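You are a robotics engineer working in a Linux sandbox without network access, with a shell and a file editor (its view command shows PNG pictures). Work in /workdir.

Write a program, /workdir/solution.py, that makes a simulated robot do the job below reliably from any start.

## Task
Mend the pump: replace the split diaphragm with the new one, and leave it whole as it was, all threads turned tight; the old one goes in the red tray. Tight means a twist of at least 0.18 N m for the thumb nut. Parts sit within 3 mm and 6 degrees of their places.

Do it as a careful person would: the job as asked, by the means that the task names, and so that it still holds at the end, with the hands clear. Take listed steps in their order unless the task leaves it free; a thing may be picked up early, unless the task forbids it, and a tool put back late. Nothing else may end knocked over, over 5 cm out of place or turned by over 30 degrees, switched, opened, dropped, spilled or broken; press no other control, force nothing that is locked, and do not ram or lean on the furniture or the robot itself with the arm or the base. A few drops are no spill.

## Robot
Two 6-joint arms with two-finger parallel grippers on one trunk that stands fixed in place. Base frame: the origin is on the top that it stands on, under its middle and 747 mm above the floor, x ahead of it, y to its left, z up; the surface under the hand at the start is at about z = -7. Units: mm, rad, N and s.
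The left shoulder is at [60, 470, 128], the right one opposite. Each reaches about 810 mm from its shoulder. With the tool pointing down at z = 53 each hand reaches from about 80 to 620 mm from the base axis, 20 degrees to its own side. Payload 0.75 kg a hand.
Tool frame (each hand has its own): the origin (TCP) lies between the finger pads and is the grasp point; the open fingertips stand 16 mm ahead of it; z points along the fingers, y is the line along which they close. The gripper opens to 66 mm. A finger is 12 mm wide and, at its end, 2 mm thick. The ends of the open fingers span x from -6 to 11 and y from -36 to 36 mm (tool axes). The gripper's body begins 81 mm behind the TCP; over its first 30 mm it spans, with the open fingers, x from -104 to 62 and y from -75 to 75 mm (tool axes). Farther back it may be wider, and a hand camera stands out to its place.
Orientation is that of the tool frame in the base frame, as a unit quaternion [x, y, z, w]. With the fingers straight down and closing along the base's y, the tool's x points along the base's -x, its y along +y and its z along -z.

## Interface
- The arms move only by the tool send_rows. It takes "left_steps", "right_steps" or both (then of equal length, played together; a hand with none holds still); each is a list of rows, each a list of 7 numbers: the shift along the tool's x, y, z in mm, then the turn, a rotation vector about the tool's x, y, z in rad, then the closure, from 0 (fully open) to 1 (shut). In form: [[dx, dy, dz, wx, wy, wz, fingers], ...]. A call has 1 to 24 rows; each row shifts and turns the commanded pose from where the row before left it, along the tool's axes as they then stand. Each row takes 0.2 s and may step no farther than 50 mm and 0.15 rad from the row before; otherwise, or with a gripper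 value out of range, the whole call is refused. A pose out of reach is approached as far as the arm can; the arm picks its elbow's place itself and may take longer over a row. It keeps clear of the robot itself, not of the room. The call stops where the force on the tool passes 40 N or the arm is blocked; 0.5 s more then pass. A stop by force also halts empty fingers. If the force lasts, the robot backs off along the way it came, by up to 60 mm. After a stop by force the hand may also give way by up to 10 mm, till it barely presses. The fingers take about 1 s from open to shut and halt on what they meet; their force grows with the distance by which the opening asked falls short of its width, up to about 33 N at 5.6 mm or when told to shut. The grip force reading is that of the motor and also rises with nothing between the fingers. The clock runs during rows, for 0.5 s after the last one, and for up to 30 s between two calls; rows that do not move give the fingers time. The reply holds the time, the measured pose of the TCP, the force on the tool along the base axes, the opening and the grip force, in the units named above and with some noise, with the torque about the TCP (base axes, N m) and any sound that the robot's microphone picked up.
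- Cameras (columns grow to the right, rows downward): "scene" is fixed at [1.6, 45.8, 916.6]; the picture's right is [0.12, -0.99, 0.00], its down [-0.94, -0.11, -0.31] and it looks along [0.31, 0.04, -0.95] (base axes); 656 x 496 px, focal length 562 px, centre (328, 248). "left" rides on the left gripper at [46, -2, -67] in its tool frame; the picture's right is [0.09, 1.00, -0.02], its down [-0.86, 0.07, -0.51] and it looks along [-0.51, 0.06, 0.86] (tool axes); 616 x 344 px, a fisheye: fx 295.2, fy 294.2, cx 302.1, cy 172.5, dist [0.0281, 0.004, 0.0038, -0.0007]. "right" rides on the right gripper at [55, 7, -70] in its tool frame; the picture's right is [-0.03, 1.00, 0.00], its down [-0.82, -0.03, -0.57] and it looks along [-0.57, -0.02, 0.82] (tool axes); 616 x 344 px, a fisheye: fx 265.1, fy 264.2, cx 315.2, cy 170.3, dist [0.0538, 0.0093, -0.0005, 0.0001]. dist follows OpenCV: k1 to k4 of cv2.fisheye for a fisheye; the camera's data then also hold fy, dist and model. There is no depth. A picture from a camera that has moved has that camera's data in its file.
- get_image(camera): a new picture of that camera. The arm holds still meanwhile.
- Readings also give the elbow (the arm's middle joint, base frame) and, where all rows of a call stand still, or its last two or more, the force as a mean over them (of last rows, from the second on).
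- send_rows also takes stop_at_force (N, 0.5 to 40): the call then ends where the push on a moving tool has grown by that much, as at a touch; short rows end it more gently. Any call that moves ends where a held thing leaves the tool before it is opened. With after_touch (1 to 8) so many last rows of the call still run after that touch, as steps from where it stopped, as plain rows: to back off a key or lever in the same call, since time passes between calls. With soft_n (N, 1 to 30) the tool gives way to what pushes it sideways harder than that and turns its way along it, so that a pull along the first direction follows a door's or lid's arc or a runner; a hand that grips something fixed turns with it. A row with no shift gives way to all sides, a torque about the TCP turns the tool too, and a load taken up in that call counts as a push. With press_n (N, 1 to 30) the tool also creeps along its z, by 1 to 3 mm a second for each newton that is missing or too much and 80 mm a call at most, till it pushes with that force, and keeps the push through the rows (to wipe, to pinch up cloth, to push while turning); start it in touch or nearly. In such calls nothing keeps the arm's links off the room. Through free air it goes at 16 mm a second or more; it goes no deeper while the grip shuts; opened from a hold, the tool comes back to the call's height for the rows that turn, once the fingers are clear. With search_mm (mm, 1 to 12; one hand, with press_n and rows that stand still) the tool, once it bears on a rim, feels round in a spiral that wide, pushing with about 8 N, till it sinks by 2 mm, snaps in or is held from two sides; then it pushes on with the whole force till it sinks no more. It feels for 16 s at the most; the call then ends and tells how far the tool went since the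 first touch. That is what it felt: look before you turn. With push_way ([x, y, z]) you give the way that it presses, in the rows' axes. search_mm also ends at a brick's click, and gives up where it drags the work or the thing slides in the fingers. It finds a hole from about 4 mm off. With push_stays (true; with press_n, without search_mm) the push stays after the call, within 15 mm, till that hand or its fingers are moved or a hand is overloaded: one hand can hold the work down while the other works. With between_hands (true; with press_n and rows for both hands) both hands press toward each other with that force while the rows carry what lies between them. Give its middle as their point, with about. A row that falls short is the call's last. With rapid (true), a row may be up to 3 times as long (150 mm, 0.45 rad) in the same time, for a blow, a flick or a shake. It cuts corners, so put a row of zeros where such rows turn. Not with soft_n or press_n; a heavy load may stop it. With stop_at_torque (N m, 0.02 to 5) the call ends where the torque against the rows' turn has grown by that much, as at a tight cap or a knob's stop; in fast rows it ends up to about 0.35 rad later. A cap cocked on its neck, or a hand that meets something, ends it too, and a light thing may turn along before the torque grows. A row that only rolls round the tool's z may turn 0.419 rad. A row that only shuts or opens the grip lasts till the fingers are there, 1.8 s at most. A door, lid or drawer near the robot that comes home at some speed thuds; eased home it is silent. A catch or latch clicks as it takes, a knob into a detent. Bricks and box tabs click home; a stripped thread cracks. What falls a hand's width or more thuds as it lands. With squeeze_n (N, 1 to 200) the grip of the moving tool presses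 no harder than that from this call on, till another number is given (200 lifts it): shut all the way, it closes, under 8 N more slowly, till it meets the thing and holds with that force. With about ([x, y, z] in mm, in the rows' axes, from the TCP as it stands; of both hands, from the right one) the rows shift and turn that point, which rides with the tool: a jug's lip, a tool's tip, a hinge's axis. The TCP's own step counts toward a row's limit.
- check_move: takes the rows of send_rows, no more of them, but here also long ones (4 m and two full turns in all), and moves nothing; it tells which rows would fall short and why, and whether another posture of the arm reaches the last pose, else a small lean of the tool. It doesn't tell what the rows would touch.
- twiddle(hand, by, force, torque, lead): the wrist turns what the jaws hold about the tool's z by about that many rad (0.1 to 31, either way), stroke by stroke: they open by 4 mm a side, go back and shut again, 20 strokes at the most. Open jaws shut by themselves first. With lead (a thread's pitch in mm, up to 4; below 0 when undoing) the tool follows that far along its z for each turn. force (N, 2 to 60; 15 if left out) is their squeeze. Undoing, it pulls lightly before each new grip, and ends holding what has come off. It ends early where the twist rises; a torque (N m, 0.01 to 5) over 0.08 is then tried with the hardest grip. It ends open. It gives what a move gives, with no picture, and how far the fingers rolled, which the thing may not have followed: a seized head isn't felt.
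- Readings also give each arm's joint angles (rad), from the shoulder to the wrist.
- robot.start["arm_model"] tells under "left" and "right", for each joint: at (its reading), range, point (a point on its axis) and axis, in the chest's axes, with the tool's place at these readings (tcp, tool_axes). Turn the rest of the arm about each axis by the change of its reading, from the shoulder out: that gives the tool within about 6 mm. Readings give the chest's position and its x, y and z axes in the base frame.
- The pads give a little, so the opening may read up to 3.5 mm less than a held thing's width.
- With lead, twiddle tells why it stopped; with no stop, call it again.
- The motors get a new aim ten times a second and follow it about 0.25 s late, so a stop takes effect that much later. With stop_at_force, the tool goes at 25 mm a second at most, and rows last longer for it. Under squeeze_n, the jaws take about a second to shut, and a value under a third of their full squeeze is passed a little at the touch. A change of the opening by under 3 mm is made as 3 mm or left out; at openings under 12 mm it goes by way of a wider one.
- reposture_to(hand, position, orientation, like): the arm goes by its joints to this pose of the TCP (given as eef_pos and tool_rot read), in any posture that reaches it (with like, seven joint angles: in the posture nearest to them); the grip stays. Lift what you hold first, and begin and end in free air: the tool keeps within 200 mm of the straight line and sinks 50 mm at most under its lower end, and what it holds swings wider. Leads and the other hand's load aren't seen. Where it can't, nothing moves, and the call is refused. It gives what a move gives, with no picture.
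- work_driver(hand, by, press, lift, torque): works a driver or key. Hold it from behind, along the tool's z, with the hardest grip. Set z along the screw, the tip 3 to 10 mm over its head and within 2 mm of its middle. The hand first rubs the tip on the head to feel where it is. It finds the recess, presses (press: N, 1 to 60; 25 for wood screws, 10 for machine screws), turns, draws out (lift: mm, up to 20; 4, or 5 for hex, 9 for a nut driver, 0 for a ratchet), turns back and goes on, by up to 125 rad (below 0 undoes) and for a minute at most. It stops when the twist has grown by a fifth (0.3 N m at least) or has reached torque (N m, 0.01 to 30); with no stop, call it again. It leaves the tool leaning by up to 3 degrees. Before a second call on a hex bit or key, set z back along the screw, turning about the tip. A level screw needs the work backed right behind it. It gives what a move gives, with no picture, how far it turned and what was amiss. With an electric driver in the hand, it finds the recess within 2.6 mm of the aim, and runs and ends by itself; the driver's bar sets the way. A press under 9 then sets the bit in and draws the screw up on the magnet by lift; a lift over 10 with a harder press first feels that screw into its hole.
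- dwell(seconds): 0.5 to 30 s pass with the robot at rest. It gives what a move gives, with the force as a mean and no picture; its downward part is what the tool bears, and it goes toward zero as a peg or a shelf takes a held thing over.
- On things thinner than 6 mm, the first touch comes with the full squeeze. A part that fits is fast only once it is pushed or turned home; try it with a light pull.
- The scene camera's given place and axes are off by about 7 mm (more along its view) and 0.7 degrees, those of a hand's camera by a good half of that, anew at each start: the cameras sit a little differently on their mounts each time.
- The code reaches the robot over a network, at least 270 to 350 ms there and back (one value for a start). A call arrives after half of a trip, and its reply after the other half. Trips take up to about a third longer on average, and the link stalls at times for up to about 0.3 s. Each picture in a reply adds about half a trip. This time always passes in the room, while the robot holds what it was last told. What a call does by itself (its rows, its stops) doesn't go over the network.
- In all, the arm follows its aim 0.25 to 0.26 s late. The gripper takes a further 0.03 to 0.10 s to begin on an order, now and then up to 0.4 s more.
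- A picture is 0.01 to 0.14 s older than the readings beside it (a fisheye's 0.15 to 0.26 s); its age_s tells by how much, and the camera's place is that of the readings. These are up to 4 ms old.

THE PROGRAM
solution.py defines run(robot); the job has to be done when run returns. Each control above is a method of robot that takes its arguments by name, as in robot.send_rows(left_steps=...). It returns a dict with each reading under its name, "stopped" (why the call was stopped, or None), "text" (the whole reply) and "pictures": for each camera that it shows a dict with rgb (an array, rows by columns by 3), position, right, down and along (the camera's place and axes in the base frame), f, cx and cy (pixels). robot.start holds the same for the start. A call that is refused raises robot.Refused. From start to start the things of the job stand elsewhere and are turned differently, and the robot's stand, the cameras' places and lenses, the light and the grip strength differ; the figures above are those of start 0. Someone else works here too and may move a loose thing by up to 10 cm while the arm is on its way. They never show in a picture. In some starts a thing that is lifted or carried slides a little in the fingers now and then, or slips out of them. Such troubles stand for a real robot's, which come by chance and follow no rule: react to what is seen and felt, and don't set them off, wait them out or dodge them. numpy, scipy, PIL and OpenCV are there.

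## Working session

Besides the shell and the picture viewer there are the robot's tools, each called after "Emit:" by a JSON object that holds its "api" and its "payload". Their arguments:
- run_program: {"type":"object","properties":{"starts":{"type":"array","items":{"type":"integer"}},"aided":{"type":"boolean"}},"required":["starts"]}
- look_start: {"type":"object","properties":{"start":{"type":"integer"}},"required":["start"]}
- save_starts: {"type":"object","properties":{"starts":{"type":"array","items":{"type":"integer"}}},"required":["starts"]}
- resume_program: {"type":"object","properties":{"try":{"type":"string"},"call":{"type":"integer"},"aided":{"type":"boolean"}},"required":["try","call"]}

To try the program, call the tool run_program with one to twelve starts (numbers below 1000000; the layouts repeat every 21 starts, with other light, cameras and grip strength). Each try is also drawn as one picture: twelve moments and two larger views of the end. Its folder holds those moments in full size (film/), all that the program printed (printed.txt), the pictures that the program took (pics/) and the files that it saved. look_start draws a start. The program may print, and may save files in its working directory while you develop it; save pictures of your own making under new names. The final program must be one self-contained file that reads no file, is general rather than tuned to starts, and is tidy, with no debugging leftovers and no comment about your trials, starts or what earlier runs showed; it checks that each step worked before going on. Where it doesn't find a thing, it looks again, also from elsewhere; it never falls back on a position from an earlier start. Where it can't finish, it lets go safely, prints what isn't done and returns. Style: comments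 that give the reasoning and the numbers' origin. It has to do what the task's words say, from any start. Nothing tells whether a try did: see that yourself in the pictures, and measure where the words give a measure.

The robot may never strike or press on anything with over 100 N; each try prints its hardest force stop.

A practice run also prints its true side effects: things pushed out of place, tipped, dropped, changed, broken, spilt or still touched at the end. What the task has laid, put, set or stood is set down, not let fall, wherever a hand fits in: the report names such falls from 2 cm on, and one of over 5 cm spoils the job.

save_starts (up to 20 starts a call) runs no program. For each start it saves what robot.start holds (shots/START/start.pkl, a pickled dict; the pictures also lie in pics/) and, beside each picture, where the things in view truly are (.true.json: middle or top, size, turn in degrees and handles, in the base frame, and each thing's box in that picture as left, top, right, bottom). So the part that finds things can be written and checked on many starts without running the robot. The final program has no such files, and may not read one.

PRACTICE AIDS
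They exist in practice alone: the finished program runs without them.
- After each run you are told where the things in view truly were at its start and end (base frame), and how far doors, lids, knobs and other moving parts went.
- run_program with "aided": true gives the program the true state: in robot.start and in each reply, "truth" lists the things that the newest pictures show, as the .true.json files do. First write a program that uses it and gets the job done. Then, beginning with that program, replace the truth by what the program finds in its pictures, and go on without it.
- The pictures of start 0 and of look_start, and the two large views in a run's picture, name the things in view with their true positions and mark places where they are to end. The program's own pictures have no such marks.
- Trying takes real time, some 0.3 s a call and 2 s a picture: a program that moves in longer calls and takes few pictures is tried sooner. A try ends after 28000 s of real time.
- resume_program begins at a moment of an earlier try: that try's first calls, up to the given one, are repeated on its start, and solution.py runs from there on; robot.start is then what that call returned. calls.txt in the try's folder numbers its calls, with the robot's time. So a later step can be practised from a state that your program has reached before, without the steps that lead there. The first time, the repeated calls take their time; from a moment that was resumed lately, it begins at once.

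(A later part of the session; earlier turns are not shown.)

```bash
cd /workdir && cat src/70_job*
```

```text
# ---------------------------------------------------------------- the job

COARSE = 3
SPOTS = GROUND[::COARSE, ::COARSE]  # where a thing might be set down
FREE = 0.15                        # N m as read: friction in the wrist alone makes up to 0.1
FIRM = 0.24                        # the 0.18 asked, and that friction's usual 0.06
TIGHT = 0.33                       # what is aimed at; the pads slip at about 0.4, which spares the thread
HOVER = 2.5                        # mm over its entry at which a part is lined up
# Where a part is tried next if it does not go in; the narrowest fit forgives 0.6 mm.
PROBES = [(0, 0)] + [(r * np.cos(a), r * np.sin(a)) for r, n in ((0.9, 5), (1.7, 6)) for a in np.arange(n) * 2 * np.pi / n]
# Where the other hand's fingertips can hold the pump down meanwhile, always within its feet: on the
# other nut, the roof, the deck, or the lever where that is borne from below.
HOLDS = {**{name: [(-np.sign(stud) * x, y, ROOF + z) for x, y, z in ((60, 0, 13), (56, 12, 0), (56, -12, 0), (42, 0, 0))]
            for name, stud in STUDS.items()},
         "keeper": [(-21, 0, 42), (0, 0, 42)],
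         "old diaphragm": [(x, y, DECK) for x in (-33, 24) for y in (-12, -5, 5, 12)] + [(43, 0, 48.9)]}


def excess(a, b):
    return np.maximum(a - b, 0)


class Job:
    def __init__(self, robot):
        self.robot, self.world = robot, World()
        self.hands = [Hand(robot, self.world, side) for side in ("left", "right")]
        self.world.add("stand", STAND, "table", np.eye(4), scaled=False)
        self.bare = self.taken_from = None
        self.stubborn = set()                             # parts that have been pulled at once already

    # ------------------------------------------------------------ finding things

    def overview(self):
        return self.world.photograph(self.robot, "scene")

    def nearest(self, point):
        return min(self.hands, key=lambda hand: hand.radius(point))

    def spot(self, picture, name):
        """Lays a thing where the scene camera most likely shows it."""
        T = next(self.world.candidates(picture, name, (300, 100), 900), None)
        if T is None:
            self.world.lost.add(name)
        else:
            self.world.lay(name, T, 6)
        return T

    def looks_at(self, place, *how):
        hand = self.nearest(place[:3, 3])
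        if not hand.other.load:
            hand.other.rest()
        if not hand.load and hand.closure > 0:
            hand.open()
        return hand.views(place[:3, 3] + [0, 0, 12], *how)

    def inspect(self, name, place):
        """Looks at what may be a small part from three sides, low enough to see its profile."""
        pictures = list(self.looks_at(place, (190, 190, 200), (0.55, 0.95)))
        return bool(pictures) and self.world.examine(pictures, name, place)

    def search_pump(self, name):
        """Looks for a part that was last known at the pump: on its pins, or loose on roof or deck."""
        world, seat = self.world, self.world.seat(name)
        if world.distance(world.pose(name)[None, :3, 3], ["pump"])[0] > 60:
            return False
        pictures = list(self.looks_at(seat, (170, 170, 180), (0.4, 0.9)))
        if not sum(world.recognise(picture, "pump") for picture in pictures):
            return False
        level = world.size * (ROOF if "cover" in world.on("pump") else DECK)
        places = [] if name == "cover" else list(world.candidates(pictures[0], name, seat[:2, 3], 80, level))
        return world.on_pins(pictures, name) or any(world.examine(pictures, name, T, level) for T in places)

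    def find(self, name, **options):
        """Looks for a thing where it was, then where the scene camera suggests, then all over."""
        world, is_small, tried = self.world, name not in ("pump", "cover", "tray"), []

        def places():
            yield world.pose(name)
            for hand in self.hands:
                hand.rest()
            yield from list(world.candidates(self.overview(), name, (300, 100), 900))
            yield from (at(x, y) for x in (200, 370, 20) for y in (130, -100, 300, -260, 480))

        def shows(picture, place):
            if not is_small:
                return world.recognise(picture, name, place, **options)
            fresh = list(world.candidates(picture, name, place[:2, 3], 2 * MOVED, skip=tried))      # it may roll far
            tried.extend(fresh)
            return any(self.inspect(name, T) for T in fresh)

        found = (name not in ("pump", "tray") and self.search_pump(name)
                 or is_small and self.inspect(name, world.pose(name))
                 or any(shows(picture, place) for place in places() for picture in self.looks_at(place, (220, 270))))
        if found or name in world.on("pump"):             # what is nowhere else has not left the pump
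            world.lost.discard(name)
        if not found:
            raise Failed(f"the {name} is nowhere to be seen")

    def find_lost(self):
        for name in sorted(self.world.lost & set(PARTS), reverse=True):      # the pump first
            self.find(name)

    def calibrate(self, hand):
        """Learns where a hand's camera and fingertips truly are, from its fingers and the pump."""
        world = self.world
        if hand.calibrated:
            return
        hand.other.rest()
        hand.open(30)
        plain = (picture for place in self.parking("cover", [hand]) for picture in hand.views(place[:3, 3], [200], (0, 0.4)))
        if not any(world.see_fingers(picture) for picture in plain):
            raise Failed(f"the {hand.side} camera does not show its fingers")
        hand.open()
        world.see_fingers(hand.look())
        seen = 0
        for picture in hand.views(carry(world.pose("pump"), [0, 0, ROOF]), (210, 170, 150, 190, 150, 170, 150, 210, 240)):
            seen += world.recognise(picture, "pump", shift=12, enough=0.78)
            if seen == 6:
                break
        if seen < 3:
            world.lost.add("pump")
            raise Failed(f"the {hand.side} camera does not show the pump")
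        hand.calibrated = True

    def survey(self):
        world, unknown = self.world, at(-900, yaw=-np.pi / 2)
        for hand in self.hands:
            hand.fold_away()
        world.add("leaflet", LEAFLET, "table", unknown, scaled=False)
        world.add("tray", TRAY, "table", unknown, scaled=False)
        for name, part in PARTS.items():
            loose = name in ("pump", "new diaphragm")
            world.add(name, part.shape, "table" if loose else "pump", unknown if loose else at(*part.seat))
        for name in STUDS:                                # a nut may sit short of tight
            world.thread(name, 1, 1.5)
        picture = self.overview()
        self.spot(picture, "leaflet")
        first_seen = self.spot(picture, "pump")
        self.map_out(picture)
        world.add("wall", WALL, "table", Plan(world, picture).far_edge(), scaled=False)
        self.find("pump", shift=15, enough=0.78)
        self.calibrate(self.fitter("pump"))
        if first_seen is not None and np.linalg.norm((world.pose("pump") - first_seen)[:2, 3]) < 40:
            world.scene_error += (world.pose("pump") - first_seen)[:2, 3]
        self.map_out(picture)

    def map_out(self, picture):
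        for name in ("leaflet", "tray", "new diaphragm"):
            self.spot(picture, name)
        cluttered, seen = Plan(self.world, picture).cluttered()
        self.bare = seen & ~cluttered

    def free_places(self, name, need, cost, yaws):
        """Poses for a thing with `need` mm of bare table round its middle line, the cheapest first."""
        world = self.world
        own = [name] + world.on(name) if name in world.on("table") else []
        points = np.pad(SPOTS.reshape(-1, 2), ((0, 0), (0, 1)), constant_values=world.table + 8)

        def distance(names):
            return world.distance(points, names).reshape(SPOTS.shape[:2])

        def cramped(free):
            free = free[::COARSE, ::COARSE] | (distance(own) < 15)
            return excess(need, COARSE * CELL * cv2.distanceTransform(free.astype(np.uint8), cv2.DIST_L2, 3))

        cost = (cost + 50 * excess(need, distance(set(world.on("table")) - set(own)))
                + 15 * cramped(self.bare) + 5 * cramped(~Plan(world, self.overview()).cluttered()[0])
                + 2 * excess(90, distance(["stand", "leaflet", "wall"])))  # these are tall, and the hand is wide
        # A long thing is as badly placed as the worst point along it.
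        half = int(abs(PARTS[name].holes[0]) * 0.85 / COARSE / CELL)
        costs = np.zeros((len(yaws),) + cost.shape)
        for i, yaw in enumerate(yaws):
            line = np.zeros((2 * half + 1,) * 2, np.uint8)
            line[tuple(np.round(half + np.outer([np.cos(yaw), np.sin(yaw)], range(-half, half + 1))).astype(int))] = 1
            costs[i] = cv2.dilate(cost, line)
        for _ in range(50):
            i, *cell = np.unravel_index(costs.argmin(), costs.shape)
            yield at(*SPOTS[tuple(cell)], world.table, yaws[i])
            costs[i, np.linalg.norm(SPOTS - SPOTS[tuple(cell)], axis=2) < 35] = np.inf

    def parking(self, name, hands):
        """Places near the pump but out of the way, and well within reach and view lest someone move the part."""
        need = PARTS[name].across / 2 + 35                # the open fingers reach out so far
        to_pump = cdist(SPOTS.reshape(-1, 2), carry(self.world.pose("pump"), np.outer([-50, 0, 50], [1, 0, 0]))[:, :2])
        to_pump = to_pump.min(1).reshape(SPOTS.shape[:2])
        cost = to_pump + 5 * excess(need + 85, to_pump) + 4 * excess(50, SPOTS[..., 0])
        for out in (hand.radius(SPOTS) for hand in hands):
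            cost += 10 * excess(240, out) + 2 * excess(out, 470) + 10 * excess(out, 550) + 99 * excess(out, 630)
        return self.free_places(name, need, cost, [0] if PARTS[name].is_round else ALL_ROUND[:12])

    # ------------------------------------------------------------ choosing hands and grips

    def grasps(self, name, leans=(0,)):
        """Tool poses in a part's frame, leaning about a point 4 mm up the pads. The tips' middle is
        2.5 mm off the tool's axis, about which a nut has to turn."""
        part = PARTS[name]
        tips = at(0 if name in STUDS else -2.5, 0, 4 - TIP)
        closed = name == "pump" and set(STUDS) <= set(self.world.on(name))      # then its cover can bear it
        return np.array([frame(pointing(yaw, lean), [0, 0, (part.tips + 33 * closed) * self.world.size + 4]) @ tips
                         for yaw in (ALL_ROUND if part.is_round else (0, np.pi)) for lean in leans])

    def best_grasp(self, hand, name, goal=None):
        """The handiest grasp of a part, if there is any, that also serves where the part is to go."""
        leans = [0] if name in STUDS else [0, 0.3, -0.3]
        if goal is None:
            leans = np.outer([1, -1], np.arange(0, tilt_of(self.world.pose(name)) + 0.8, 0.15)).ravel()
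        grasps = self.grasps(name, leans)

        def rate(T):
            return hand.rate(T @ grasps, hand.opening_for(name), [name] + self.world.on(name)).reshape(-1, len(leans))

        rating = rate(self.world.pose(name)) - 60 * excess(np.abs(leans), STEEPEST)
        if goal is not None:
            rating += rate(goal).max(0) if PARTS[name].is_round else rate(goal)
        return grasps[rating.argmax()] if rating.max() > -np.inf else None

    def pick(self, hand, name, goal=None):
        grasp = self.best_grasp(hand, name, goal)
        if grasp is None:
            raise Failed(f"the {hand.side} hand can't get at the {name}")
        hand.other.rest()
        hand.reach_for(name, grasp, hand.opening_for(name))
        hand.lift(name, hand.take_hold(name, grasp))

    def fetch(self, hand, name, goal):
        """Gets a loose part into a hand. What lies awkwardly or on its side is first set down afresh."""
        for _ in range(4):
            if self.best_grasp(hand, name, goal) is not None:
                break
            helper = hand.other if self.best_grasp(hand, name) is None else hand
            self.pick(helper, name)
            helper.set_down(self.parking(name, {hand, helper}))
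            self.find_lost()
        self.pick(hand, name, goal)

    def holds(self, hand, name):
        """The poses in which a hand can hold the pump down for work on a part, and its balls there."""
        world = self.world
        spots = carry(world.pose("pump"), np.array(HOLDS[name]) * world.size)
        poses = np.array([frame(leaning(hand.bearing(spot) + way, lean, roll), spot) @ at(-3, 0, -TIP)
                          for spot in spots[world.distance(spots, ["pump"] + world.on("pump")) < 2]
                          for way in np.arange(-2, 2.1, 0.4) for lean in (0.3, 0.55, 0.8) for roll in ALL_ROUND[::2]])
        _, balls, room = hand.room_to_work(poses, 0, ())
        return poses[room > 2], balls[room > 2]

    def team(self, name):
        """The best way for one hand to pull or turn a part while the other holds the pump down."""
        world, plans, is_nut = self.world, [], name in STUDS
        grasps = self.grasps(name, (0,) if is_nut else (0, 0.3, -0.3, 0.55, -0.55))
        poses = world.pose(name) @ grasps
        for worker in self.hands:
            q, balls, room = worker.room_to_work(poses, worker.opening_for(name), [name])
            works, (holds, holding) = np.flatnonzero(room > 1.5), self.holds(worker.other, name)
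            if not (len(works) and len(holds)):
                continue
            apart = np.zeros((len(grasps), len(holds)))
            apart[works] = gaps_between(balls[works], holding)
            # The share of the push that counts against the pull, about whichever feet the pump tips.
            spots, pulled = carry(inv(world.pose("pump")) @ holds, [[3, 0, TIP]])[:, 0, :2], PARTS[name].seat[:2]
            leverage = np.min([(FEET + way * spots) / (FEET + way * np.array(pulled)) for way in (-1, 1)], axis=(0, 2))
            for i in works:
                # Upright hands are best, and a nut wants room for long strokes.
                liking = -20 * (1 + holds[:, 2, 2]) - 50 * (1 + grasps[i, 2, 2]) + 2 * min(room[i], 5)
                if is_nut:
                    stroke = sum(np.where((apart < MARGIN + 6) & (roll > roll[i]), roll, np.pi).min(0)
                                 for roll in (q[:, 5:], -q[:, 5:]))
                    liking += 6 * stroke - 999 * (stroke < 1.5)
                else:
                    liking += 30 * leverage - 999 * (leverage < 0.42) * (name in self.stubborn)
                few = np.argsort(-np.minimum(apart[i], 50) - liking)[:50]
                gaps = gaps_between(swept(balls[[i]], poses[[i]], (35, 70), () if is_nut else (30, 60)),
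                                    swept(holding[few], holds[few], (50,), ()))[0]
                crossed = (holding[few, WRIST, 1] - balls[i, WRIST, 1]) * worker.pivots[0, 1] > 0
                merit = np.minimum(gaps, 25) + liking[few] - 999 * (gaps < 10) - 10 * crossed
< truncated lines 276-367 >
...en + stroke
        raise Failed(f"the {name} does not get to the end of its thread")

    def turn(self, hand, angle, torque):
        """Turns a nut until it resists with some torque; tells whether it did."""
        stopped = hand.roll(angle, speed=0.24, stop_at_torque=torque)["stopped"]
        if stopped:                                       # a stop ends the other hand's push too
            hand.other.press(HOLD_DOWN)
        return bool(stopped)

    def unscrew(self, hand, name):
        """Turns a nut off its thread, and a turn more, in which it just spins. Returns the grip."""
        to_go = None
        for grip, stroke in self.strokes(hand, name, 1):
            raised = self.world.raised(name)
            if to_go is None or raised < THREAD - 2:      # higher up, the picture can't tell if it is off
                to_go = 2 * np.pi * (excess(THREAD, raised) / PITCH + 1)
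            to_go -= stroke
            if raised < THREAD - 2:
                hand.roll(stroke)
            elif self.turn(hand, stroke, 0.1):            # one that binds at the thread's end is not forced
                return grip
            if to_go < 0:
                return grip

    def tighten(self, hand, name):
        """Runs a nut down and pulls it tight in small steps. Returns the greatest twist."""
        peaks, seated = [], False
        for _, stroke in self.strokes(hand, name, -1):
            if not seated:
                seated = self.turn(hand, -stroke, 0.08) or hand.twist > FREE
                continue
            peak = 0.0
            for _ in range(6):                            # slipping any longer, the nut works out of the pads
                if peak < TIGHT:
                    hand.roll(-0.1, speed=0.05)
                    peak = max(peak, hand.twist)
            seated = peak > FREE
            if seated:
                peaks.append(peak)
            if peak >= TIGHT or len(peaks) == 4:          # each new grip slips at another twist
                return max(peaks)

    # ------------------------------------------------------------ taking off and putting on

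    def fitter(self, name):
        return self.nearest(self.world.seat(name)[:3, 3])

    def take_off(self, name):
        if name in self.world.on("pump"):
            if name in HOLDS:
                hand, grasp = self.hold_for(name)
                grip = self.unscrew(hand, name) if name in STUDS else hand.take_hold(name, grasp)
                self.stubborn.add(name)
                hand.lift(name, grip)
                self.end_hold(hand.other)
            else:
                hand = self.fitter(name)
                self.pick(hand, name)
            if name != "old diaphragm":
                hand.set_down(self.parking(name, {hand, self.fitter(name)}))

    def look_inside(self):
        """Only with the cover off does it show which end of the pump is which."""
        world, hand = self.world, self.fitter("lever")
        hand.open()

        def turn_round():
            for name in ("pump", "cover"):
                world.lay(name, world.pose(name) @ at(yaw=np.pi), 2)

        def share(picture, turn):
            memory = world.remember()
            if turn:
                turn_round()
            found = sum(world.see(picture, name) for name in ("pump", "keeper", "lever"))
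            world.recall(memory)
            return found

        for picture in hand.views(carry(world.pose("pump"), [0, 0, DECK]), (220, 200, 240)):
            lead = share(picture, True) - share(picture, False)
            if lead > 0.6:
                turn_round()
                if self.taken_from is not None:
                    self.taken_from = self.taken_from @ at(yaw=np.pi)
            if abs(lead) > 0.6:
                return
        world.lost.add("pump")
        raise Failed("the pump's works are not to be seen")

    def throw_out(self, name):
        world = self.world
        self.find("tray")
        places = [world.pose("tray") @ at(x, y, 4) for x in (0, -18, 18) for y in (0, -10, 10)]
        hand = next((hand for hand in self.hands if hand.load), None)
        if hand and hand.choose_place(places) is None:
            hand.set_down(self.parking(name, self.hands))
        if not (hand and hand.load):
            hand = self.nearest(places[0][:3, 3])
            self.fetch(hand, name, places[0])
        hand.other.rest()
        hand.set_down(places, "tray")
        self.find("tray")
        self.find_lost()
        if (abs(inv(world.pose("tray")) @ world.pose(name))[:2, 3] > (45, 35)).any():
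            raise Failed(f"the {name} has missed the tray")

    def line_up(self, hand, name, yaw, offset):
        """Brings the load to hover just over its pins, by what the camera shows of both."""
        world, part = self.world, PARTS[name]
        entry = at(*np.r_[part.seat[:2], part.entry] * world.size + [*offset, 0], yaw)
        for tries in (2, 3, 3, 3):
            q = hand.joints_for(world.pose("pump") @ entry @ inv(hand.grip(name)))
            q = q - HOVER * hand.downward(q)
            holes = carry(hand.grip(name), np.outer(part.holes, [world.size, 0, 0]))
            if tries > 2 and hand.is_at(q, holes, 0.6):
                return
            hand.home_in(q, holes, 0.5, tries)
            picture = hand.look()
            hand.check_load(picture)
            if name != "cover":                           # that hides the pump
                world.recognise(picture, "pump", enough=0.55)

    def insert(self, hand, name):
        """Gets the load started on its pins."""
        world, part = self.world, PARTS[name]
        yaws = ALL_ROUND if part.is_round else np.zeros(1)
        poses = turned(world.seat(name), yaws) @ inv(hand.grip(name))
        rating = hand.rate(poses, hand.opening_for(name), ())
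        if name in STUDS:                                 # start where the wrist has most of a turn left
            rating = np.where(rating > -np.inf, -abs(hand.solve(poses)[0] @ hand.rolling - 2.5), rating)
        else:                                             # the camera sees most looking along the pump
            rating += 2 * np.cos(yaws)
        if rating.max() == -np.inf:
            raise Failed(f"the {hand.side} hand can't bring the {name} to its place")
        yaw = yaws[rating.argmax()]

        def over(height):
            return world.pose("pump") @ at(*np.r_[part.seat[:2], height] * world.size, yaw) @ inv(hand.grip(name))

        def come_over():
            hand.go(hand.within_reach(over(STUD_TOP + MARGIN)))
            picture, was = hand.look(), world.seat(name)
            hand.check_load(picture)
            seen = name != "cover" and world.recognise(picture, "pump", enough=0.55)
            return seen and np.linalg.norm((world.seat(name) - was)[:3, 3]) < 10

        if name == "cover" or not come_over():            # the load hides the pump, or that has been moved
            self.find("pump", enough=0.55)
            come_over()
        hand.move(over(part.entry + 8), step=8)
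        for offset in PROBES:
            self.line_up(hand, name, yaw, offset)
            log("probe", offset, world.in_pump(name))  #DEV
            hand.sink(world.size * (world.in_pump(name)[2] - part.entry) + 5)
            if name in STUDS and world.in_pump(name)[2] > part.entry - 2.5:
                hand.press(3)                             # turning under a light push, it finds the stud
                hand.roll(-3.0, speed=0.24)
                hand.press(0)
            log("sunk", world.in_pump(name) - [0, 0, part.entry])  #DEV
            if world.in_pump(name)[2] < part.entry - (1.2 if name in PUSH_FITS else 2.5):
                return over
            hand.sink(-8)
            hand.move(over(part.entry + 8))
            world.loosen("pump", shift=0.4, turn=0.003)
        raise Failed(f"the {name} does not go over its pins")

    def let_go(self, hand, name):
        self.world.loosen("pump", shift=1.5, turn=0.015)
        hand.press(0)
        hand.open(hand.opening_for(name))
        hand.back_off(60)

    def bring(self, name):
        """Fetches a part and starts it on its pins."""
        hand = self.fitter(name)
        hand.other.rest()
        if name == "cover" or name in STUDS:              # these hide their studs, so look beforehand
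            hand.open()
            for x in STUDS.values() if name == "cover" else [STUDS[name]]:
                for picture in hand.views(carry(self.world.pose("pump"), [0.7 * x, 0, ROOF]), (140, 140), slant=(0, 0.3)):
                    if self.world.recognise(picture, "pump") and name in STUDS:
                        self.world.see(picture, "pump")
        self.fetch(hand, name, self.world.seat(name))
        return hand, self.insert(hand, name)

    def slide_on(self, name):
        hand, over = self.bring(name)
        hand.move(over(PARTS[name].seat[2] + 1), step=3, learn=0)
        hand.touch_down(self.world.in_pump(name)[2] - PARTS[name].seat[2])
        log("down", self.world.in_pump(name))  #DEV
        if self.world.in_pump(name)[2] > PARTS[name].seat[2] + 2.5:
            raise Failed(f"the {name} does not go all the way down")
        self.world.put(name, "pump", at(*PARTS[name].seat), shift=0.5, turn=0.008)
        self.let_go(hand, name)

    def snap_on(self, name):
        world = self.world

        def pushed_home(hand, forces):
            for force in forces:
                if "snap" not in hand.heard:
                    hand.press(force)
            return "snap" in hand.heard

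        hand = self.fitter(name)
        hand.heard = ""
        if name not in world.on("pump"):
            hand, _ = self.bring(name)
            grip = hand.grip(name)
            world.put(name, "pump", at(*PARTS[name].seat), shift=0.1)
            if not pushed_home(hand, (5, 10, 15)) and np.hypot(*(hand.pose @ grip - world.seat(name))[:2, 3]) > 4:
                world.put(name, hand.side, grip, shift=(1, 0.3), lift=1, tilt=(0, 0.05))
                raise Failed(f"the {name} has skidded off its seat")
            self.let_go(hand, name)
        if "snap" not in hand.heard:
            # The pads slide before a tight one snaps, so the tips push on its top, astride any stem.
            top, width = (13.5, 0) if name == "keeper" else (10.4, 13)
            grasps = at(z=top + 10 - PARTS[name].tips) @ self.grasps(name)
            hand.reach_for(name, grasps[hand.rate(world.pose(name) @ grasps, width, [name]).argmax()], width)
            hand.touch_down(8)
            snapped = pushed_home(hand, (10, 18, 22, 26))
            proud = (carry(hand.pose, [0, 0, TIP]) - world.pose(name)[:3, 3])[2] - top * world.size
            log("proud", proud)  #DEV
            hand.back_off(60)
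            world.loosen("pump", shift=1.5, turn=0.015)
            if not snapped and not -2 < proud < 1.5:
                raise Failed(f"the {name} does not snap home")

    def screw_on(self, name):
        world = self.world
        if name not in world.on("pump"):
            hand, _ = self.bring(name)
            world.thread(name, THREAD, 1.0)
            self.let_go(hand, name)
        hand, _ = self.hold_for(name)                     # or the nut would take the light pump round
        twist = self.tighten(hand, name)
        hand.open(hand.opening_for(name))
        hand.back_off()
        world.thread(name, 0.5, 1.5)
        hand.watch(name)
        self.end_hold(hand.other)
        log("tight", twist, world.raised(name))  #DEV
        if twist < FIRM or world.raised(name) > 2:
            raise Failed(f"the {name} does not come tight")

    # ------------------------------------------------------------ the whole

    def steps(self):
        return [("find the things", self.survey),
                ("get both hands to the pump", self.get_ready),
                *((f"take the {name} off", partial(self.take_off, name)) for name in (*STUDS, "cover")),
                ("look into the pump", self.look_inside),
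                *((f"take the {name} out", partial(self.take_off, name)) for name in ("keeper", "lever", "old diaphragm")),
                ("put the old diaphragm in the tray", partial(self.throw_out, "old diaphragm")),
                ("fit the new diaphragm", partial(self.snap_on, "new diaphragm")),
                ("fit the lever", partial(self.slide_on, "lever")),
                ("fit the keeper", partial(self.snap_on, "keeper")),
                ("fit the cover", partial(self.slide_on, "cover")),
                *((f"screw the {name} tight", partial(self.screw_on, name)) for name in STUDS),
                ("put the pump back", self.put_back)]

    def free_hands(self):
        """After a mishap: lets go of what is fast, sets down what is loose, and draws back."""
        for hand in sorted(self.hands, key=lambda hand: hand.pressing):
            if hand.load:
                hand.draw_clear()
            elif not hand.is_resting:
                if hand.closure == 1 and hand.width > EMPTY:
                    hand.open(hand.width + PLAY)
                hand.back_off(60)
        for hand in sorted(self.hands, key=lambda hand: bool(hand.load)):
            if hand.load:                                 # not just here, in case something lies below
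                self.bare &= np.linalg.norm(GROUND - hand.pose[:2, 3], axis=2) > 30
                hand.set_down(self.parking(hand.load, [hand]))

    def attempt(self, step):
        """Does a step, starting it afresh after each mishap. Returns what stopped it, if anything."""
        troubles = []
        for hand in self.hands:
            hand.mishaps = ()
        while len(troubles) < 8 and all(troubles.count(trouble) < 5 for trouble in troubles):
            try:
                if troubles:
                    self.free_hands()
                self.find_lost()
                step()
                return None
            except (Failed, self.robot.Refused) as error:
                log("FAILED", error)  #DEV
                troubles.append(str(error))
                if "nowhere" not in troubles[-1]:         # the step's part may be anywhere now
                    self.world.lost.update(getattr(step, "args", ()))
                for hand in self.hands:
                    hand.mishaps += (hand.q,)
        return troubles[-1]

    def work(self, steps):
        for i, (title, step) in enumerate(steps):
            log("step", self, title)  #DEV
            trouble = self.attempt(step)
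            if trouble:
                print(f"Could not {title}: {trouble}.")
                print("Not done:", "; ".join(title for title, _ in steps[i:]))
                self.attempt(self.free_hands)
                break
        else:
            print("The pump is mended, both nuts are tight, and the old diaphragm is in the tray.")
        for hand in self.hands:
            self.attempt(hand.rest)


def run(robot):
    job = Job(robot)
    job.work(job.steps())
```

```bash
cd /workdir && sed -n 274,370p src/70_job.py
```

```text
                crossed = (holding[few, WRIST, 1] - balls[i, WRIST, 1]) * worker.pivots[0, 1] > 0
                merit = np.minimum(gaps, 25) + liking[few] - 999 * (gaps < 10) - 10 * crossed
                if merit.max() > -500:
                    plans.append((merit.max(), worker, grasps[i], inv(world.pose("pump")) @ holds[few[merit.argmax()]]))
                    plans[-1] += (gaps[merit.argmax()], stroke[few[merit.argmax()]] if is_nut else 0)  #DEV
        if not plans:
            return None
        b = max(plans, key=lambda plan: plan[0]); log("team", name, b[1].side, b[0], b[4], b[5], np.arccos(-b[2][2, 2]), np.arccos(-b[3][2, 2]), carry(b[3], [3, 0, TIP]))  #DEV
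        return max(plans, key=lambda plan: plan[0])[1:4]

    def hold_for(self, name):
        """Holds the pump down, and puts the other hand's open fingers round a part."""
        self.make_room({name: ()})
        worker, grasp, hold = self.team(name)
        holder = worker.other
        worker.rest()
        holder.reach_for("pump", at(z=5) @ hold, 0, within=2.2)
        holder.move(self.world.pose("pump") @ at(z=-1) @ hold, step=2, learn=0)
        holder.press(HOLD_DOWN)
        self.world.loosen("pump", shift=1.5, turn=0.015)
        worker.reach_for(name, grasp, worker.opening_for(name))
        return worker, grasp

    def end_hold(self, holder):
        holder.back_off(60)
        self.world.loosen("pump", shift=1.5, turn=0.015)

    def suits(self, place, tasks):
        """Whether the hands could team up for each task (a part: those gone before it) at a place."""
        world, memory = self.world, self.world.remember()
        world.lay("pump", place, 1)
        able = True
        for name, gone in tasks.items():
            world.things = {other: thing for other, thing in world.things.items() if other not in gone}
            able = able and self.team(name) is not None
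        world.recall(memory)
        return able

    def carry_pump(self, places, tasks):
        """Takes the pump to the first of some places that a hand can bring it to and that suits."""
        for place in places:
            ends = np.array([self.world.pose("pump"), place])[:, :3, 3]
            able = [hand for hand in self.hands if self.best_grasp(hand, "pump", place) is not None]
            if able and self.suits(place, tasks):
                hand = min(able, key=lambda hand: hand.radius(ends).max())
                log("move pump", place[:2, 3], np.degrees(heading(place)))  #DEV
                self.calibrate(hand)
                self.pick(hand, "pump", place)
                return hand.set_down([place])
        raise Failed("there is no place to carry the pump to")

    def make_room(self, tasks):
        """Carries the pump to where both hands can get at it, unless they can where it stands."""
        if not self.suits(self.world.pose("pump"), tasks):
            between_arms = np.linalg.norm(SPOTS - (220, 50), axis=2)
            yaws = np.radians([-60, -75, -45, -20, -90, -160])
            if self.taken_from is None:
                self.taken_from = self.world.pose("pump")
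            self.carry_pump(self.free_places("pump", 45, between_arms, yaws), tasks)

    def get_ready(self):
        self.make_room({"far nut": (), "near nut": (), "keeper": (*STUDS, "cover"), "old diaphragm": ("keeper", "lever")})
        for hand in self.hands:
            self.calibrate(hand)
        self.find("new diaphragm")

    def put_back(self):
        """Returns the pump to where it stood, or as near as a hand can, if it had to be carried off."""
        if self.taken_from is not None:
            shifts = [(0, 0)] + [(22 * np.cos(way), 22 * np.sin(way)) for way in ALL_ROUND[::3]]
            self.carry_pump([at(*self.taken_from[:2, 3] + shift, self.world.table, heading(self.taken_from) + turn)
                             for turn in (0, -0.22, 0.22) for shift in shifts], {})

    # ------------------------------------------------------------ the nuts

    def strokes(self, hand, name, way):
        """Grips a nut again and again, the wrist wound back; yields the grip and the room to turn."""
        world, gone, unseen = self.world, 0.0, None
        while gone < 2 * np.pi * (THREAD / PITCH + 5):    # five turns to spare
            hand.open(hand.opening_for(name))
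            hand.roll(-way * hand.free_roll(-way))
            stroke = hand.free_roll(way)
            if stroke < 0.7:
                raise Failed(f"there is no room to turn the {name}")
            if unseen is None or unseen > np.pi:
                world.thread(name, world.raised(name) + way * (unseen or 0) / (2 * np.pi) * PITCH, 1.2)
                hand.watch(name)
                world.thread(name, world.raised(name), 0.7)
                unseen = 0.0
            grasp = at(yaw=heading(inv(hand.grip(name)))) @ self.grasps(name)[0]
            hand.settle(world.pose(name) @ grasp, 1.6)
            log("spin", gone, stroke, world.raised(name))  #DEV
            yield hand.take_hold(name, grasp), stroke
            gone, unseen = gone + stroke, unseen + stroke
        raise Failed(f"the {name} does not get to the end of its thread")

    def turn(self, hand, angle, torque):
```

```bash
cd /workdir && cat src/60_hand.py
```

```text
# ---------------------------------------------------------------- getting about and handling things

MARGIN = 12.0                      # kept from everything on the way: moves end up to 5 mm off
ALL_ROUND = np.radians(np.arange(-180, 180, 15))
STEEPEST = 0.6                     # rad that the hand can lean with its tips on the table
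HOLD_DOWN = 12.0                   # N on the pump; friction in the joints adds about half as much
PLAY = 16.0                        # how much wider than a part the fingers open


def turned(T, turns):
    return np.array([T @ at(yaw=turn) for turn in turns])


def swept(balls, poses, backs, rises):
    """Balls together with copies of them drawn back along the fingers, and raised."""
    shifts = [0 * poses[:, :3, 2]] + [-back * poses[:, :3, 2] for back in backs] + [[[0, 0, rise]] for rise in rises]
    return np.hstack([balls + np.pad(shift, ((0, 0), (0, 1)))[:, None] for shift in shifts])


class Hand(Arm):
    """An arm that keeps clear of things, looks for them, picks them up and sets them down."""

    calibrated = False
    mishaps = ()                   # the joint readings at which the present step has gone wrong

    def rim(self):
        """Points all over the load, in the tool frame."""
        return np.vstack([carry(self.grip(name), PARTS[name].shape.points()[::7] * self.world.size)
                          for name in self.world.on(self.side)])

    def clearance(self, q, ignore=()):
        """The room round the hand and its load at each of a stack of joint readings."""
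        balls = self.balls(q)
        if self.load:
            rim = carry(self.true_chain(q)[0], self.rim())
            balls = np.hstack([balls, np.pad(rim, ((0, 0), (0, 0), (0, 1)))])
        return np.minimum(self.world.room(balls, ignore), gaps_between(balls, self.other.balls(self.other.q))[:, 0])

    def free_roll(self, way):
        """How far the wrist can roll one way over the pump, within its range and clear of the rest."""
        angles = np.arange(0.1, 6.4, 0.1)
        q = self.q + way * angles[:, None] * self.rolling
        room = self.clearance(q, ["pump"] + self.world.on("pump"))
        free = (way * q @ self.rolling < self.limits[5, 1] - 0.25) & (room > min(MARGIN - 2, room[0] - 1))
        return angles[free.argmin()] - 0.1

    def room_to_work(self, poses, width, ignore):
        """For each working pose: its joints, its balls, and the room there and on the way in and out."""
        q, ok = self.solve(poses, planning=True)
        ok &= self.solve(at(z=20) @ poses, q, planning=True)[1]
        balls, room = self.balls(q, width), np.full(len(q), -np.inf)
        if ok.any():
            fingers, body = (swept(some, poses[ok], (15, 30, 50), (15, 30))
                             for some in np.split(balls[ok], [2 * len(FINGER_BALLS)], axis=1))
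            # The fingers work close to things, and what lies just under their tips is no obstacle.
            room[ok] = np.minimum(self.world.room(fingers + [0, 0, 5, 0], ignore), self.world.room(body) - 8)
        for failed in self.mishaps:                       # another posture may do better
            room = np.where(abs(q - failed).max(1) < 0.3, np.minimum(room, 2.2), room)
        return q, balls, room

    def rate(self, poses, width, ignore):
        """How good each working pose is: enough room, both tips level, upright, the wrist not rolled far."""
        q, _, room = self.room_to_work(poses, width, ignore)
        merit = np.minimum(room, 5) - 0.3 * q[:, 5] ** 2 - 40 * (1 + poses[:, 2, 2])
        return np.where((room > 1) & (abs(poses[:, 2, 1]) < 0.15), merit, -np.inf)

    def within_reach(self, T):
        """T, with the tips swung outward as far as it takes for the arm to reach it."""
        axis = rot([0, 0, self.bearing(T[:3, 3])]) @ [0, -1, 0]
        poses = np.array([frame(rot(lean * axis) @ T[:3, :3], T[:3, 3]) for lean in np.arange(0, 0.9, 0.08)])
        return poses[self.solve(poses)[1].argmax()]

    def go(self, T, polite=False):
        """Travels to T, no higher than need be, so that a load that slips has not far to fall."""
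        ends = self.pose, T
        here, there = self.clearance(np.array([self.q, self.joints_for(T)]))
        enough = min(MARGIN, here, max(there, 4)) - 1.5
        top = max(end[2, 3] for end in ends)
        detours = [[]] + [[at(z=top + rise - end[2, 3]) @ end for end in ends if top + rise > end[2, 3]]
                          for rise in (0, 20, 45, 80)]
        # Near the other hand there is no room to turn, so it may have to step aside first.
        asides = [at(130 * np.cos(way), 130 * np.sin(way), rise) for rise in (30, 110) for way in np.arange(8) * np.pi / 4]
        detours += [[aside @ end for end in some] for aside in asides for some in (ends[:1], ends[1:], ends)]
        for via in detours:
            via = [self.within_reach(stop) for stop in via] + [T]
            q, ok = self.solve(via)
            if ok.all() and self.clearance(q).min() > enough:
                path = self.route(via, 25 if self.load else 40)
                if self.clearance(np.linspace([self.q] + path[:-1], path, 4)[1:].reshape(-1, 6)).min() > enough:
                    return self.play(path)
        if polite or self.other.pressing or self.other.is_resting:
            raise Failed(f"the {self.side} hand finds no clear way")
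        self.other.go(self.other.resting, polite=True)
        return self.go(T, polite=True)

    @property
    def resting(self):
        """Off to the side and high up, where the arm hides nothing from the scene camera."""
        side = np.sign(self.pivots[0, 1])
        return frame(pointing(0.5 * side), [260, 580 * side, 230])

    @property
    def is_resting(self):
        return np.linalg.norm((self.pose - self.resting)[:3, 3]) < 40

    def rest(self):
        if not self.is_resting:
            self.go(self.resting)

    def fold_away(self):
        """To rest while nothing is known of the room: in toward the shoulder first, then round."""
        goal = self.joints_for(self.resting)
        folded = np.r_[self.q[0], goal[1:]]
        self.play([*np.linspace(self.q, folded, 7)[1:], *np.linspace(folded, goal, 13)[1:]])

    def views(self, point, distances, slant=(0, 0.75)):
        """Pictures of a point: from the handiest place, then each from a place unlike the others."""
        asides = (-0.9, 0.9) if self.load else (0,)       # a load hides the middle of the picture
        tools = [(leaning(self.bearing(point) + way, lean, roll), unit(np.array([-0.3, aside, 0.95])))
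                 for way in np.radians(np.arange(0, 360, 45)) for lean in (0.1, 0.3, 0.55, 0.8)
                 for roll in np.arange(-np.pi, 3, np.pi / 8) for aside in asides]
        tools = [(R, R @ sight) for R, sight in tools if slant[0] <= np.arccos(-(R @ sight)[2]) < slant[1]]
        weights, been = np.array([0, 0, 0, 2.5, 2.5, 1]), []
        for distance in distances:
            poses = np.array([frame(R, point - R @ self.mount[:3, 3] - distance * sight) for R, sight in tools])
            q, ok = self.solve(poses, planning=True)
            ok &= poses[:, 2, 3] > self.world.table + 95  # over what isn't known yet, such as a cloth
            if ok.any():
                ok[ok] = self.clearance(q[ok]) > 2 * MARGIN
            if ok.any():
                merit = -0.2 * abs(q - self.q)[:, 5] - 3 * (1 + poses[:, 2, 2])
                if been:
                    merit += np.minimum(cdist(q * weights, np.array(been) * weights).min(1), 1.5)
                self.go(poses[np.where(ok, merit, -np.inf).argmax()])
                been.append(self.q)
                yield self.look()

    def watch(self, name):
        """Looks at a thing, or at the pump if it is part of that; fails if it has been moved."""
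        name = "pump" if name in self.world.on("pump") else name
        picture, was = self.look(), self.world.pose(name)
        if self.load:
            self.check_load(picture)
        # Close up, few of the pump's edges may show; where it has gone, under 0.3 of them seem to.
        if not (self.world.recognise(picture, name) or name == "pump" and self.world.see_whole(picture, name) > 0.4):
            self.world.lost.add(name)
            raise Failed(f"the {name} is not where it was")
        change = inv(was) @ self.world.pose(name)
        if np.hypot(*change[:2, 3]) > 20 or np.linalg.norm(rotvec(change[:3, :3])) > 0.2:
            raise Failed(f"the {name} has moved")
        return picture

    def grip(self, name):
        return inv(self.pose) @ self.world.pose(name)

    def opening_for(self, name):
        return min(WIDEST, PARTS[name].across * self.world.size + PLAY)

    def reach_for(self, name, grasp, width, within=1.4):
        """Comes in along the fingers to a pose given in a thing's frame, looking on the way."""
        def target(back):
            return self.within_reach(self.world.pose(name) @ grasp @ at(z=-back))

        self.open(width)
        self.go(target(70))
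        self.watch(name)
        self.move(target(22), step=12)
        self.watch(name)
        self.move(target(0), step=6)
        self.settle(target(0), within)

    def pinch(self, name):
        self.open(0)
        if name in self.world.on("pump"):
            self.world.loosen("pump", shift=1.5, turn=0.015)
        # The pads give by up to 3.5 mm.
        if self.width < EMPTY or not -5 < self.width - PARTS[name].across * self.world.size < 3:
            self.world.lost |= {name} - set(self.world.on("pump"))
            raise Failed(f"the fingers have missed the {name}")

    def take_hold(self, name, grasp):
        """Shuts on a part, and tells how it will sit in the hand: the pads centre and square it."""
        grip, planned = self.grip(name), inv(grasp)[:3, :3]
        if PARTS[name].is_round:                          # its y may as well be the line of the fingers
            spin = rot([0, 0, np.arctan2(-grasp[0, 1], grasp[1, 1])])
            grip[:3, :3], planned = grip[:3, :3] @ spin, planned @ spin
        self.pinch(name)
        return frame(rot(rotvec(grip[:3, :3] @ planned.T) * [0, 1, 0]) @ planned, grip[:3, 3] * [1, 0, 1])

    def lift(self, name, grip):
        """Draws what the fingers hold straight up, off its pins or its seat."""
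        world, start, before, in_pump = self.world, self.pose, self.world.remember(), name in self.world.on("pump")
        self.heard = self.other.heard = ""
        # The soft joints make 0.6 N of each mm, and a push fit may take 25 N.
        for pull in (25,) if not in_pump else (14, 26, 38, 50) if name in PUSH_FITS else (16,):
            if pull > 25 and "pop" not in self.heard + self.other.heard:
                self.other.press(HOLD_DOWN + pull / 5)
            self.move(self.within_reach(at(z=pull) @ start), step=3, learn=0)
            if self.pose[2, 3] - start[2, 3] > 9:
                break
        is_free, slid = self.pose[2, 3] - start[2, 3] > 7 and self.width > EMPTY, 0.0
        if is_free:
            world.put(name, self.side, grip, shift=(1, 0.3), lift=0.5, tilt=0.01, turn=0.02 * (not PARTS[name].is_round))
            picture = self.look()
            self.check_load(picture)
            # What has slid toward the tips is taken afresh, unless it would not find its pins again.
            slid = (self.grip(name) - grip)[2, 3]
            is_free = slid < 4 or in_pump and world.in_pump(name)[2] > PARTS[name].entry
            if in_pump and is_free:
                world.loosen("pump", shift=1.5, turn=0.015)
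                # Unless the part is free, the light pump comes up with it and is not seen in its place.
                is_free = "pop" in self.heard + self.other.heard or name == "cover" or world.see_whole(picture, "pump") > 0.45
        if not is_free:
            world.recall(before)
            if self.width > EMPTY:
                self.move(at(z=max(slid, 0)) @ start, step=3, learn=0)
            raise Failed(f"the {name} does not come up with the fingers")
        world.lost.discard(name)
        self.draw_clear()

    def draw_clear(self):
        """Rises with the load until that is above the table, and above the pump if it is over that."""
        foot = self.world.in_pump(self.load)
        over_pump = self.load != "pump" and abs(foot[0]) < 100 and abs(foot[1]) < 50
        height = self.world.table + (STUD_TOP * self.world.size + MARGIN if over_pump else 25)
        rise = height - self.world.pose(self.load)[2, 3]
        if rise > 0:
            self.move(self.within_reach(at(z=rise) @ self.pose), step=8)

    def check_load(self, picture):
        """Sees where the load is in the fingers: as before, slid down between the pads, or pushed askew.
        One picture can't tell these well apart, so the plainest that fits is taken."""
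        world, name = self.world, self.load
        world.loosen(name, shift=(0.15, 0.03), lift=0.1)
        before = world.remember()
        best, kept = world.see_whole(picture, name), world.remember()
        for shift, lift, tilt in ((0.4, 4, 0.02), (3, 3, 0.12)):
            if best < 0.85:
                world.recall(before)
                world.loosen(name, shift=(shift, 0.1), lift=lift, tilt=(0, tilt))
                share = world.see_whole(picture, name)
                if share > max(best + 0.12, 0.6):
                    best, kept = share, world.remember()
        world.recall(kept)

    def back_off(self, distance=45):
        if self.pressing:
            self.press(0)
        self.move(self.within_reach(self.pose @ at(z=-distance)), step=10)

    def choose_place(self, places):
        """The first of some places that has room for the load and for the hand, if any has."""
        name, grip = self.load, self.grip(self.load)
        # What was picked up lying over is turned as far as the hand can lean, and tips the rest of the way.
        lean = np.arctan2(grip[2, 0], -grip[2, 2])
        stance = self.world.resting(name, rot([0, lean - np.clip(lean, -STEEPEST, STEEPEST), 0]))
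        for spot in places:
            ways = [spot] if name == "pump" else turned(spot, ALL_ROUND if PARTS[name].is_round else [0, np.pi]) @ stance
            poses = ways @ inv(grip)
            rating = self.rate(poses, self.opening_for(name), ())
            gap = self.world.distance(carry(at(z=6) @ poses[0], self.rim()), self.world.on("table")).min()
            if rating.max() > -np.inf and gap > 4:
                return ways[rating.argmax()]
        return None

    def set_down(self, places, into=None):
        world, name, place = self.world, self.load, self.choose_place(places)
        if place is None:
            raise Failed(f"there is no room to set the {name} down")
        # It stays high until the place has been seen, for someone may have put a thing there.
        height = np.clip((world.pose(name) - place)[2, 3], 30, STUD_TOP + MARGIN)
        self.go(self.within_reach(at(z=height) @ place @ inv(self.grip(name))))
        if into:
            self.watch(into)
        else:
            picture = self.look()
            self.check_load(picture)
            below = Plan(world, picture).cluttered()[0][np.linalg.norm(GROUND - place[:2, 3], axis=2) < 30]
            log("place", place[:3, 3], below.mean())  #DEV
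            if below.mean() > 0.2:
                raise Failed(f"something lies where the {name} was to go")
        self.move(at(z=4) @ place @ inv(self.grip(name)), step=10)
        if not self.touch_down((world.pose(name) - place)[2, 3]):
            raise Failed(f"the {name} does not come down on the table")
        log("ground", (world.pose(name) - place)[2, 3])  #DEV
        self.press(0)
        world.lay(name, world.pose(name), 1.5)
        world.loosen(name, lift=4 * bool(into))
        self.open(self.opening_for(name))
        self.back_off()
        if not world.see_whole(self.look(), name) > 0.7 or tilt_of(place) > 0.2:
            world.lost.add(name)
```

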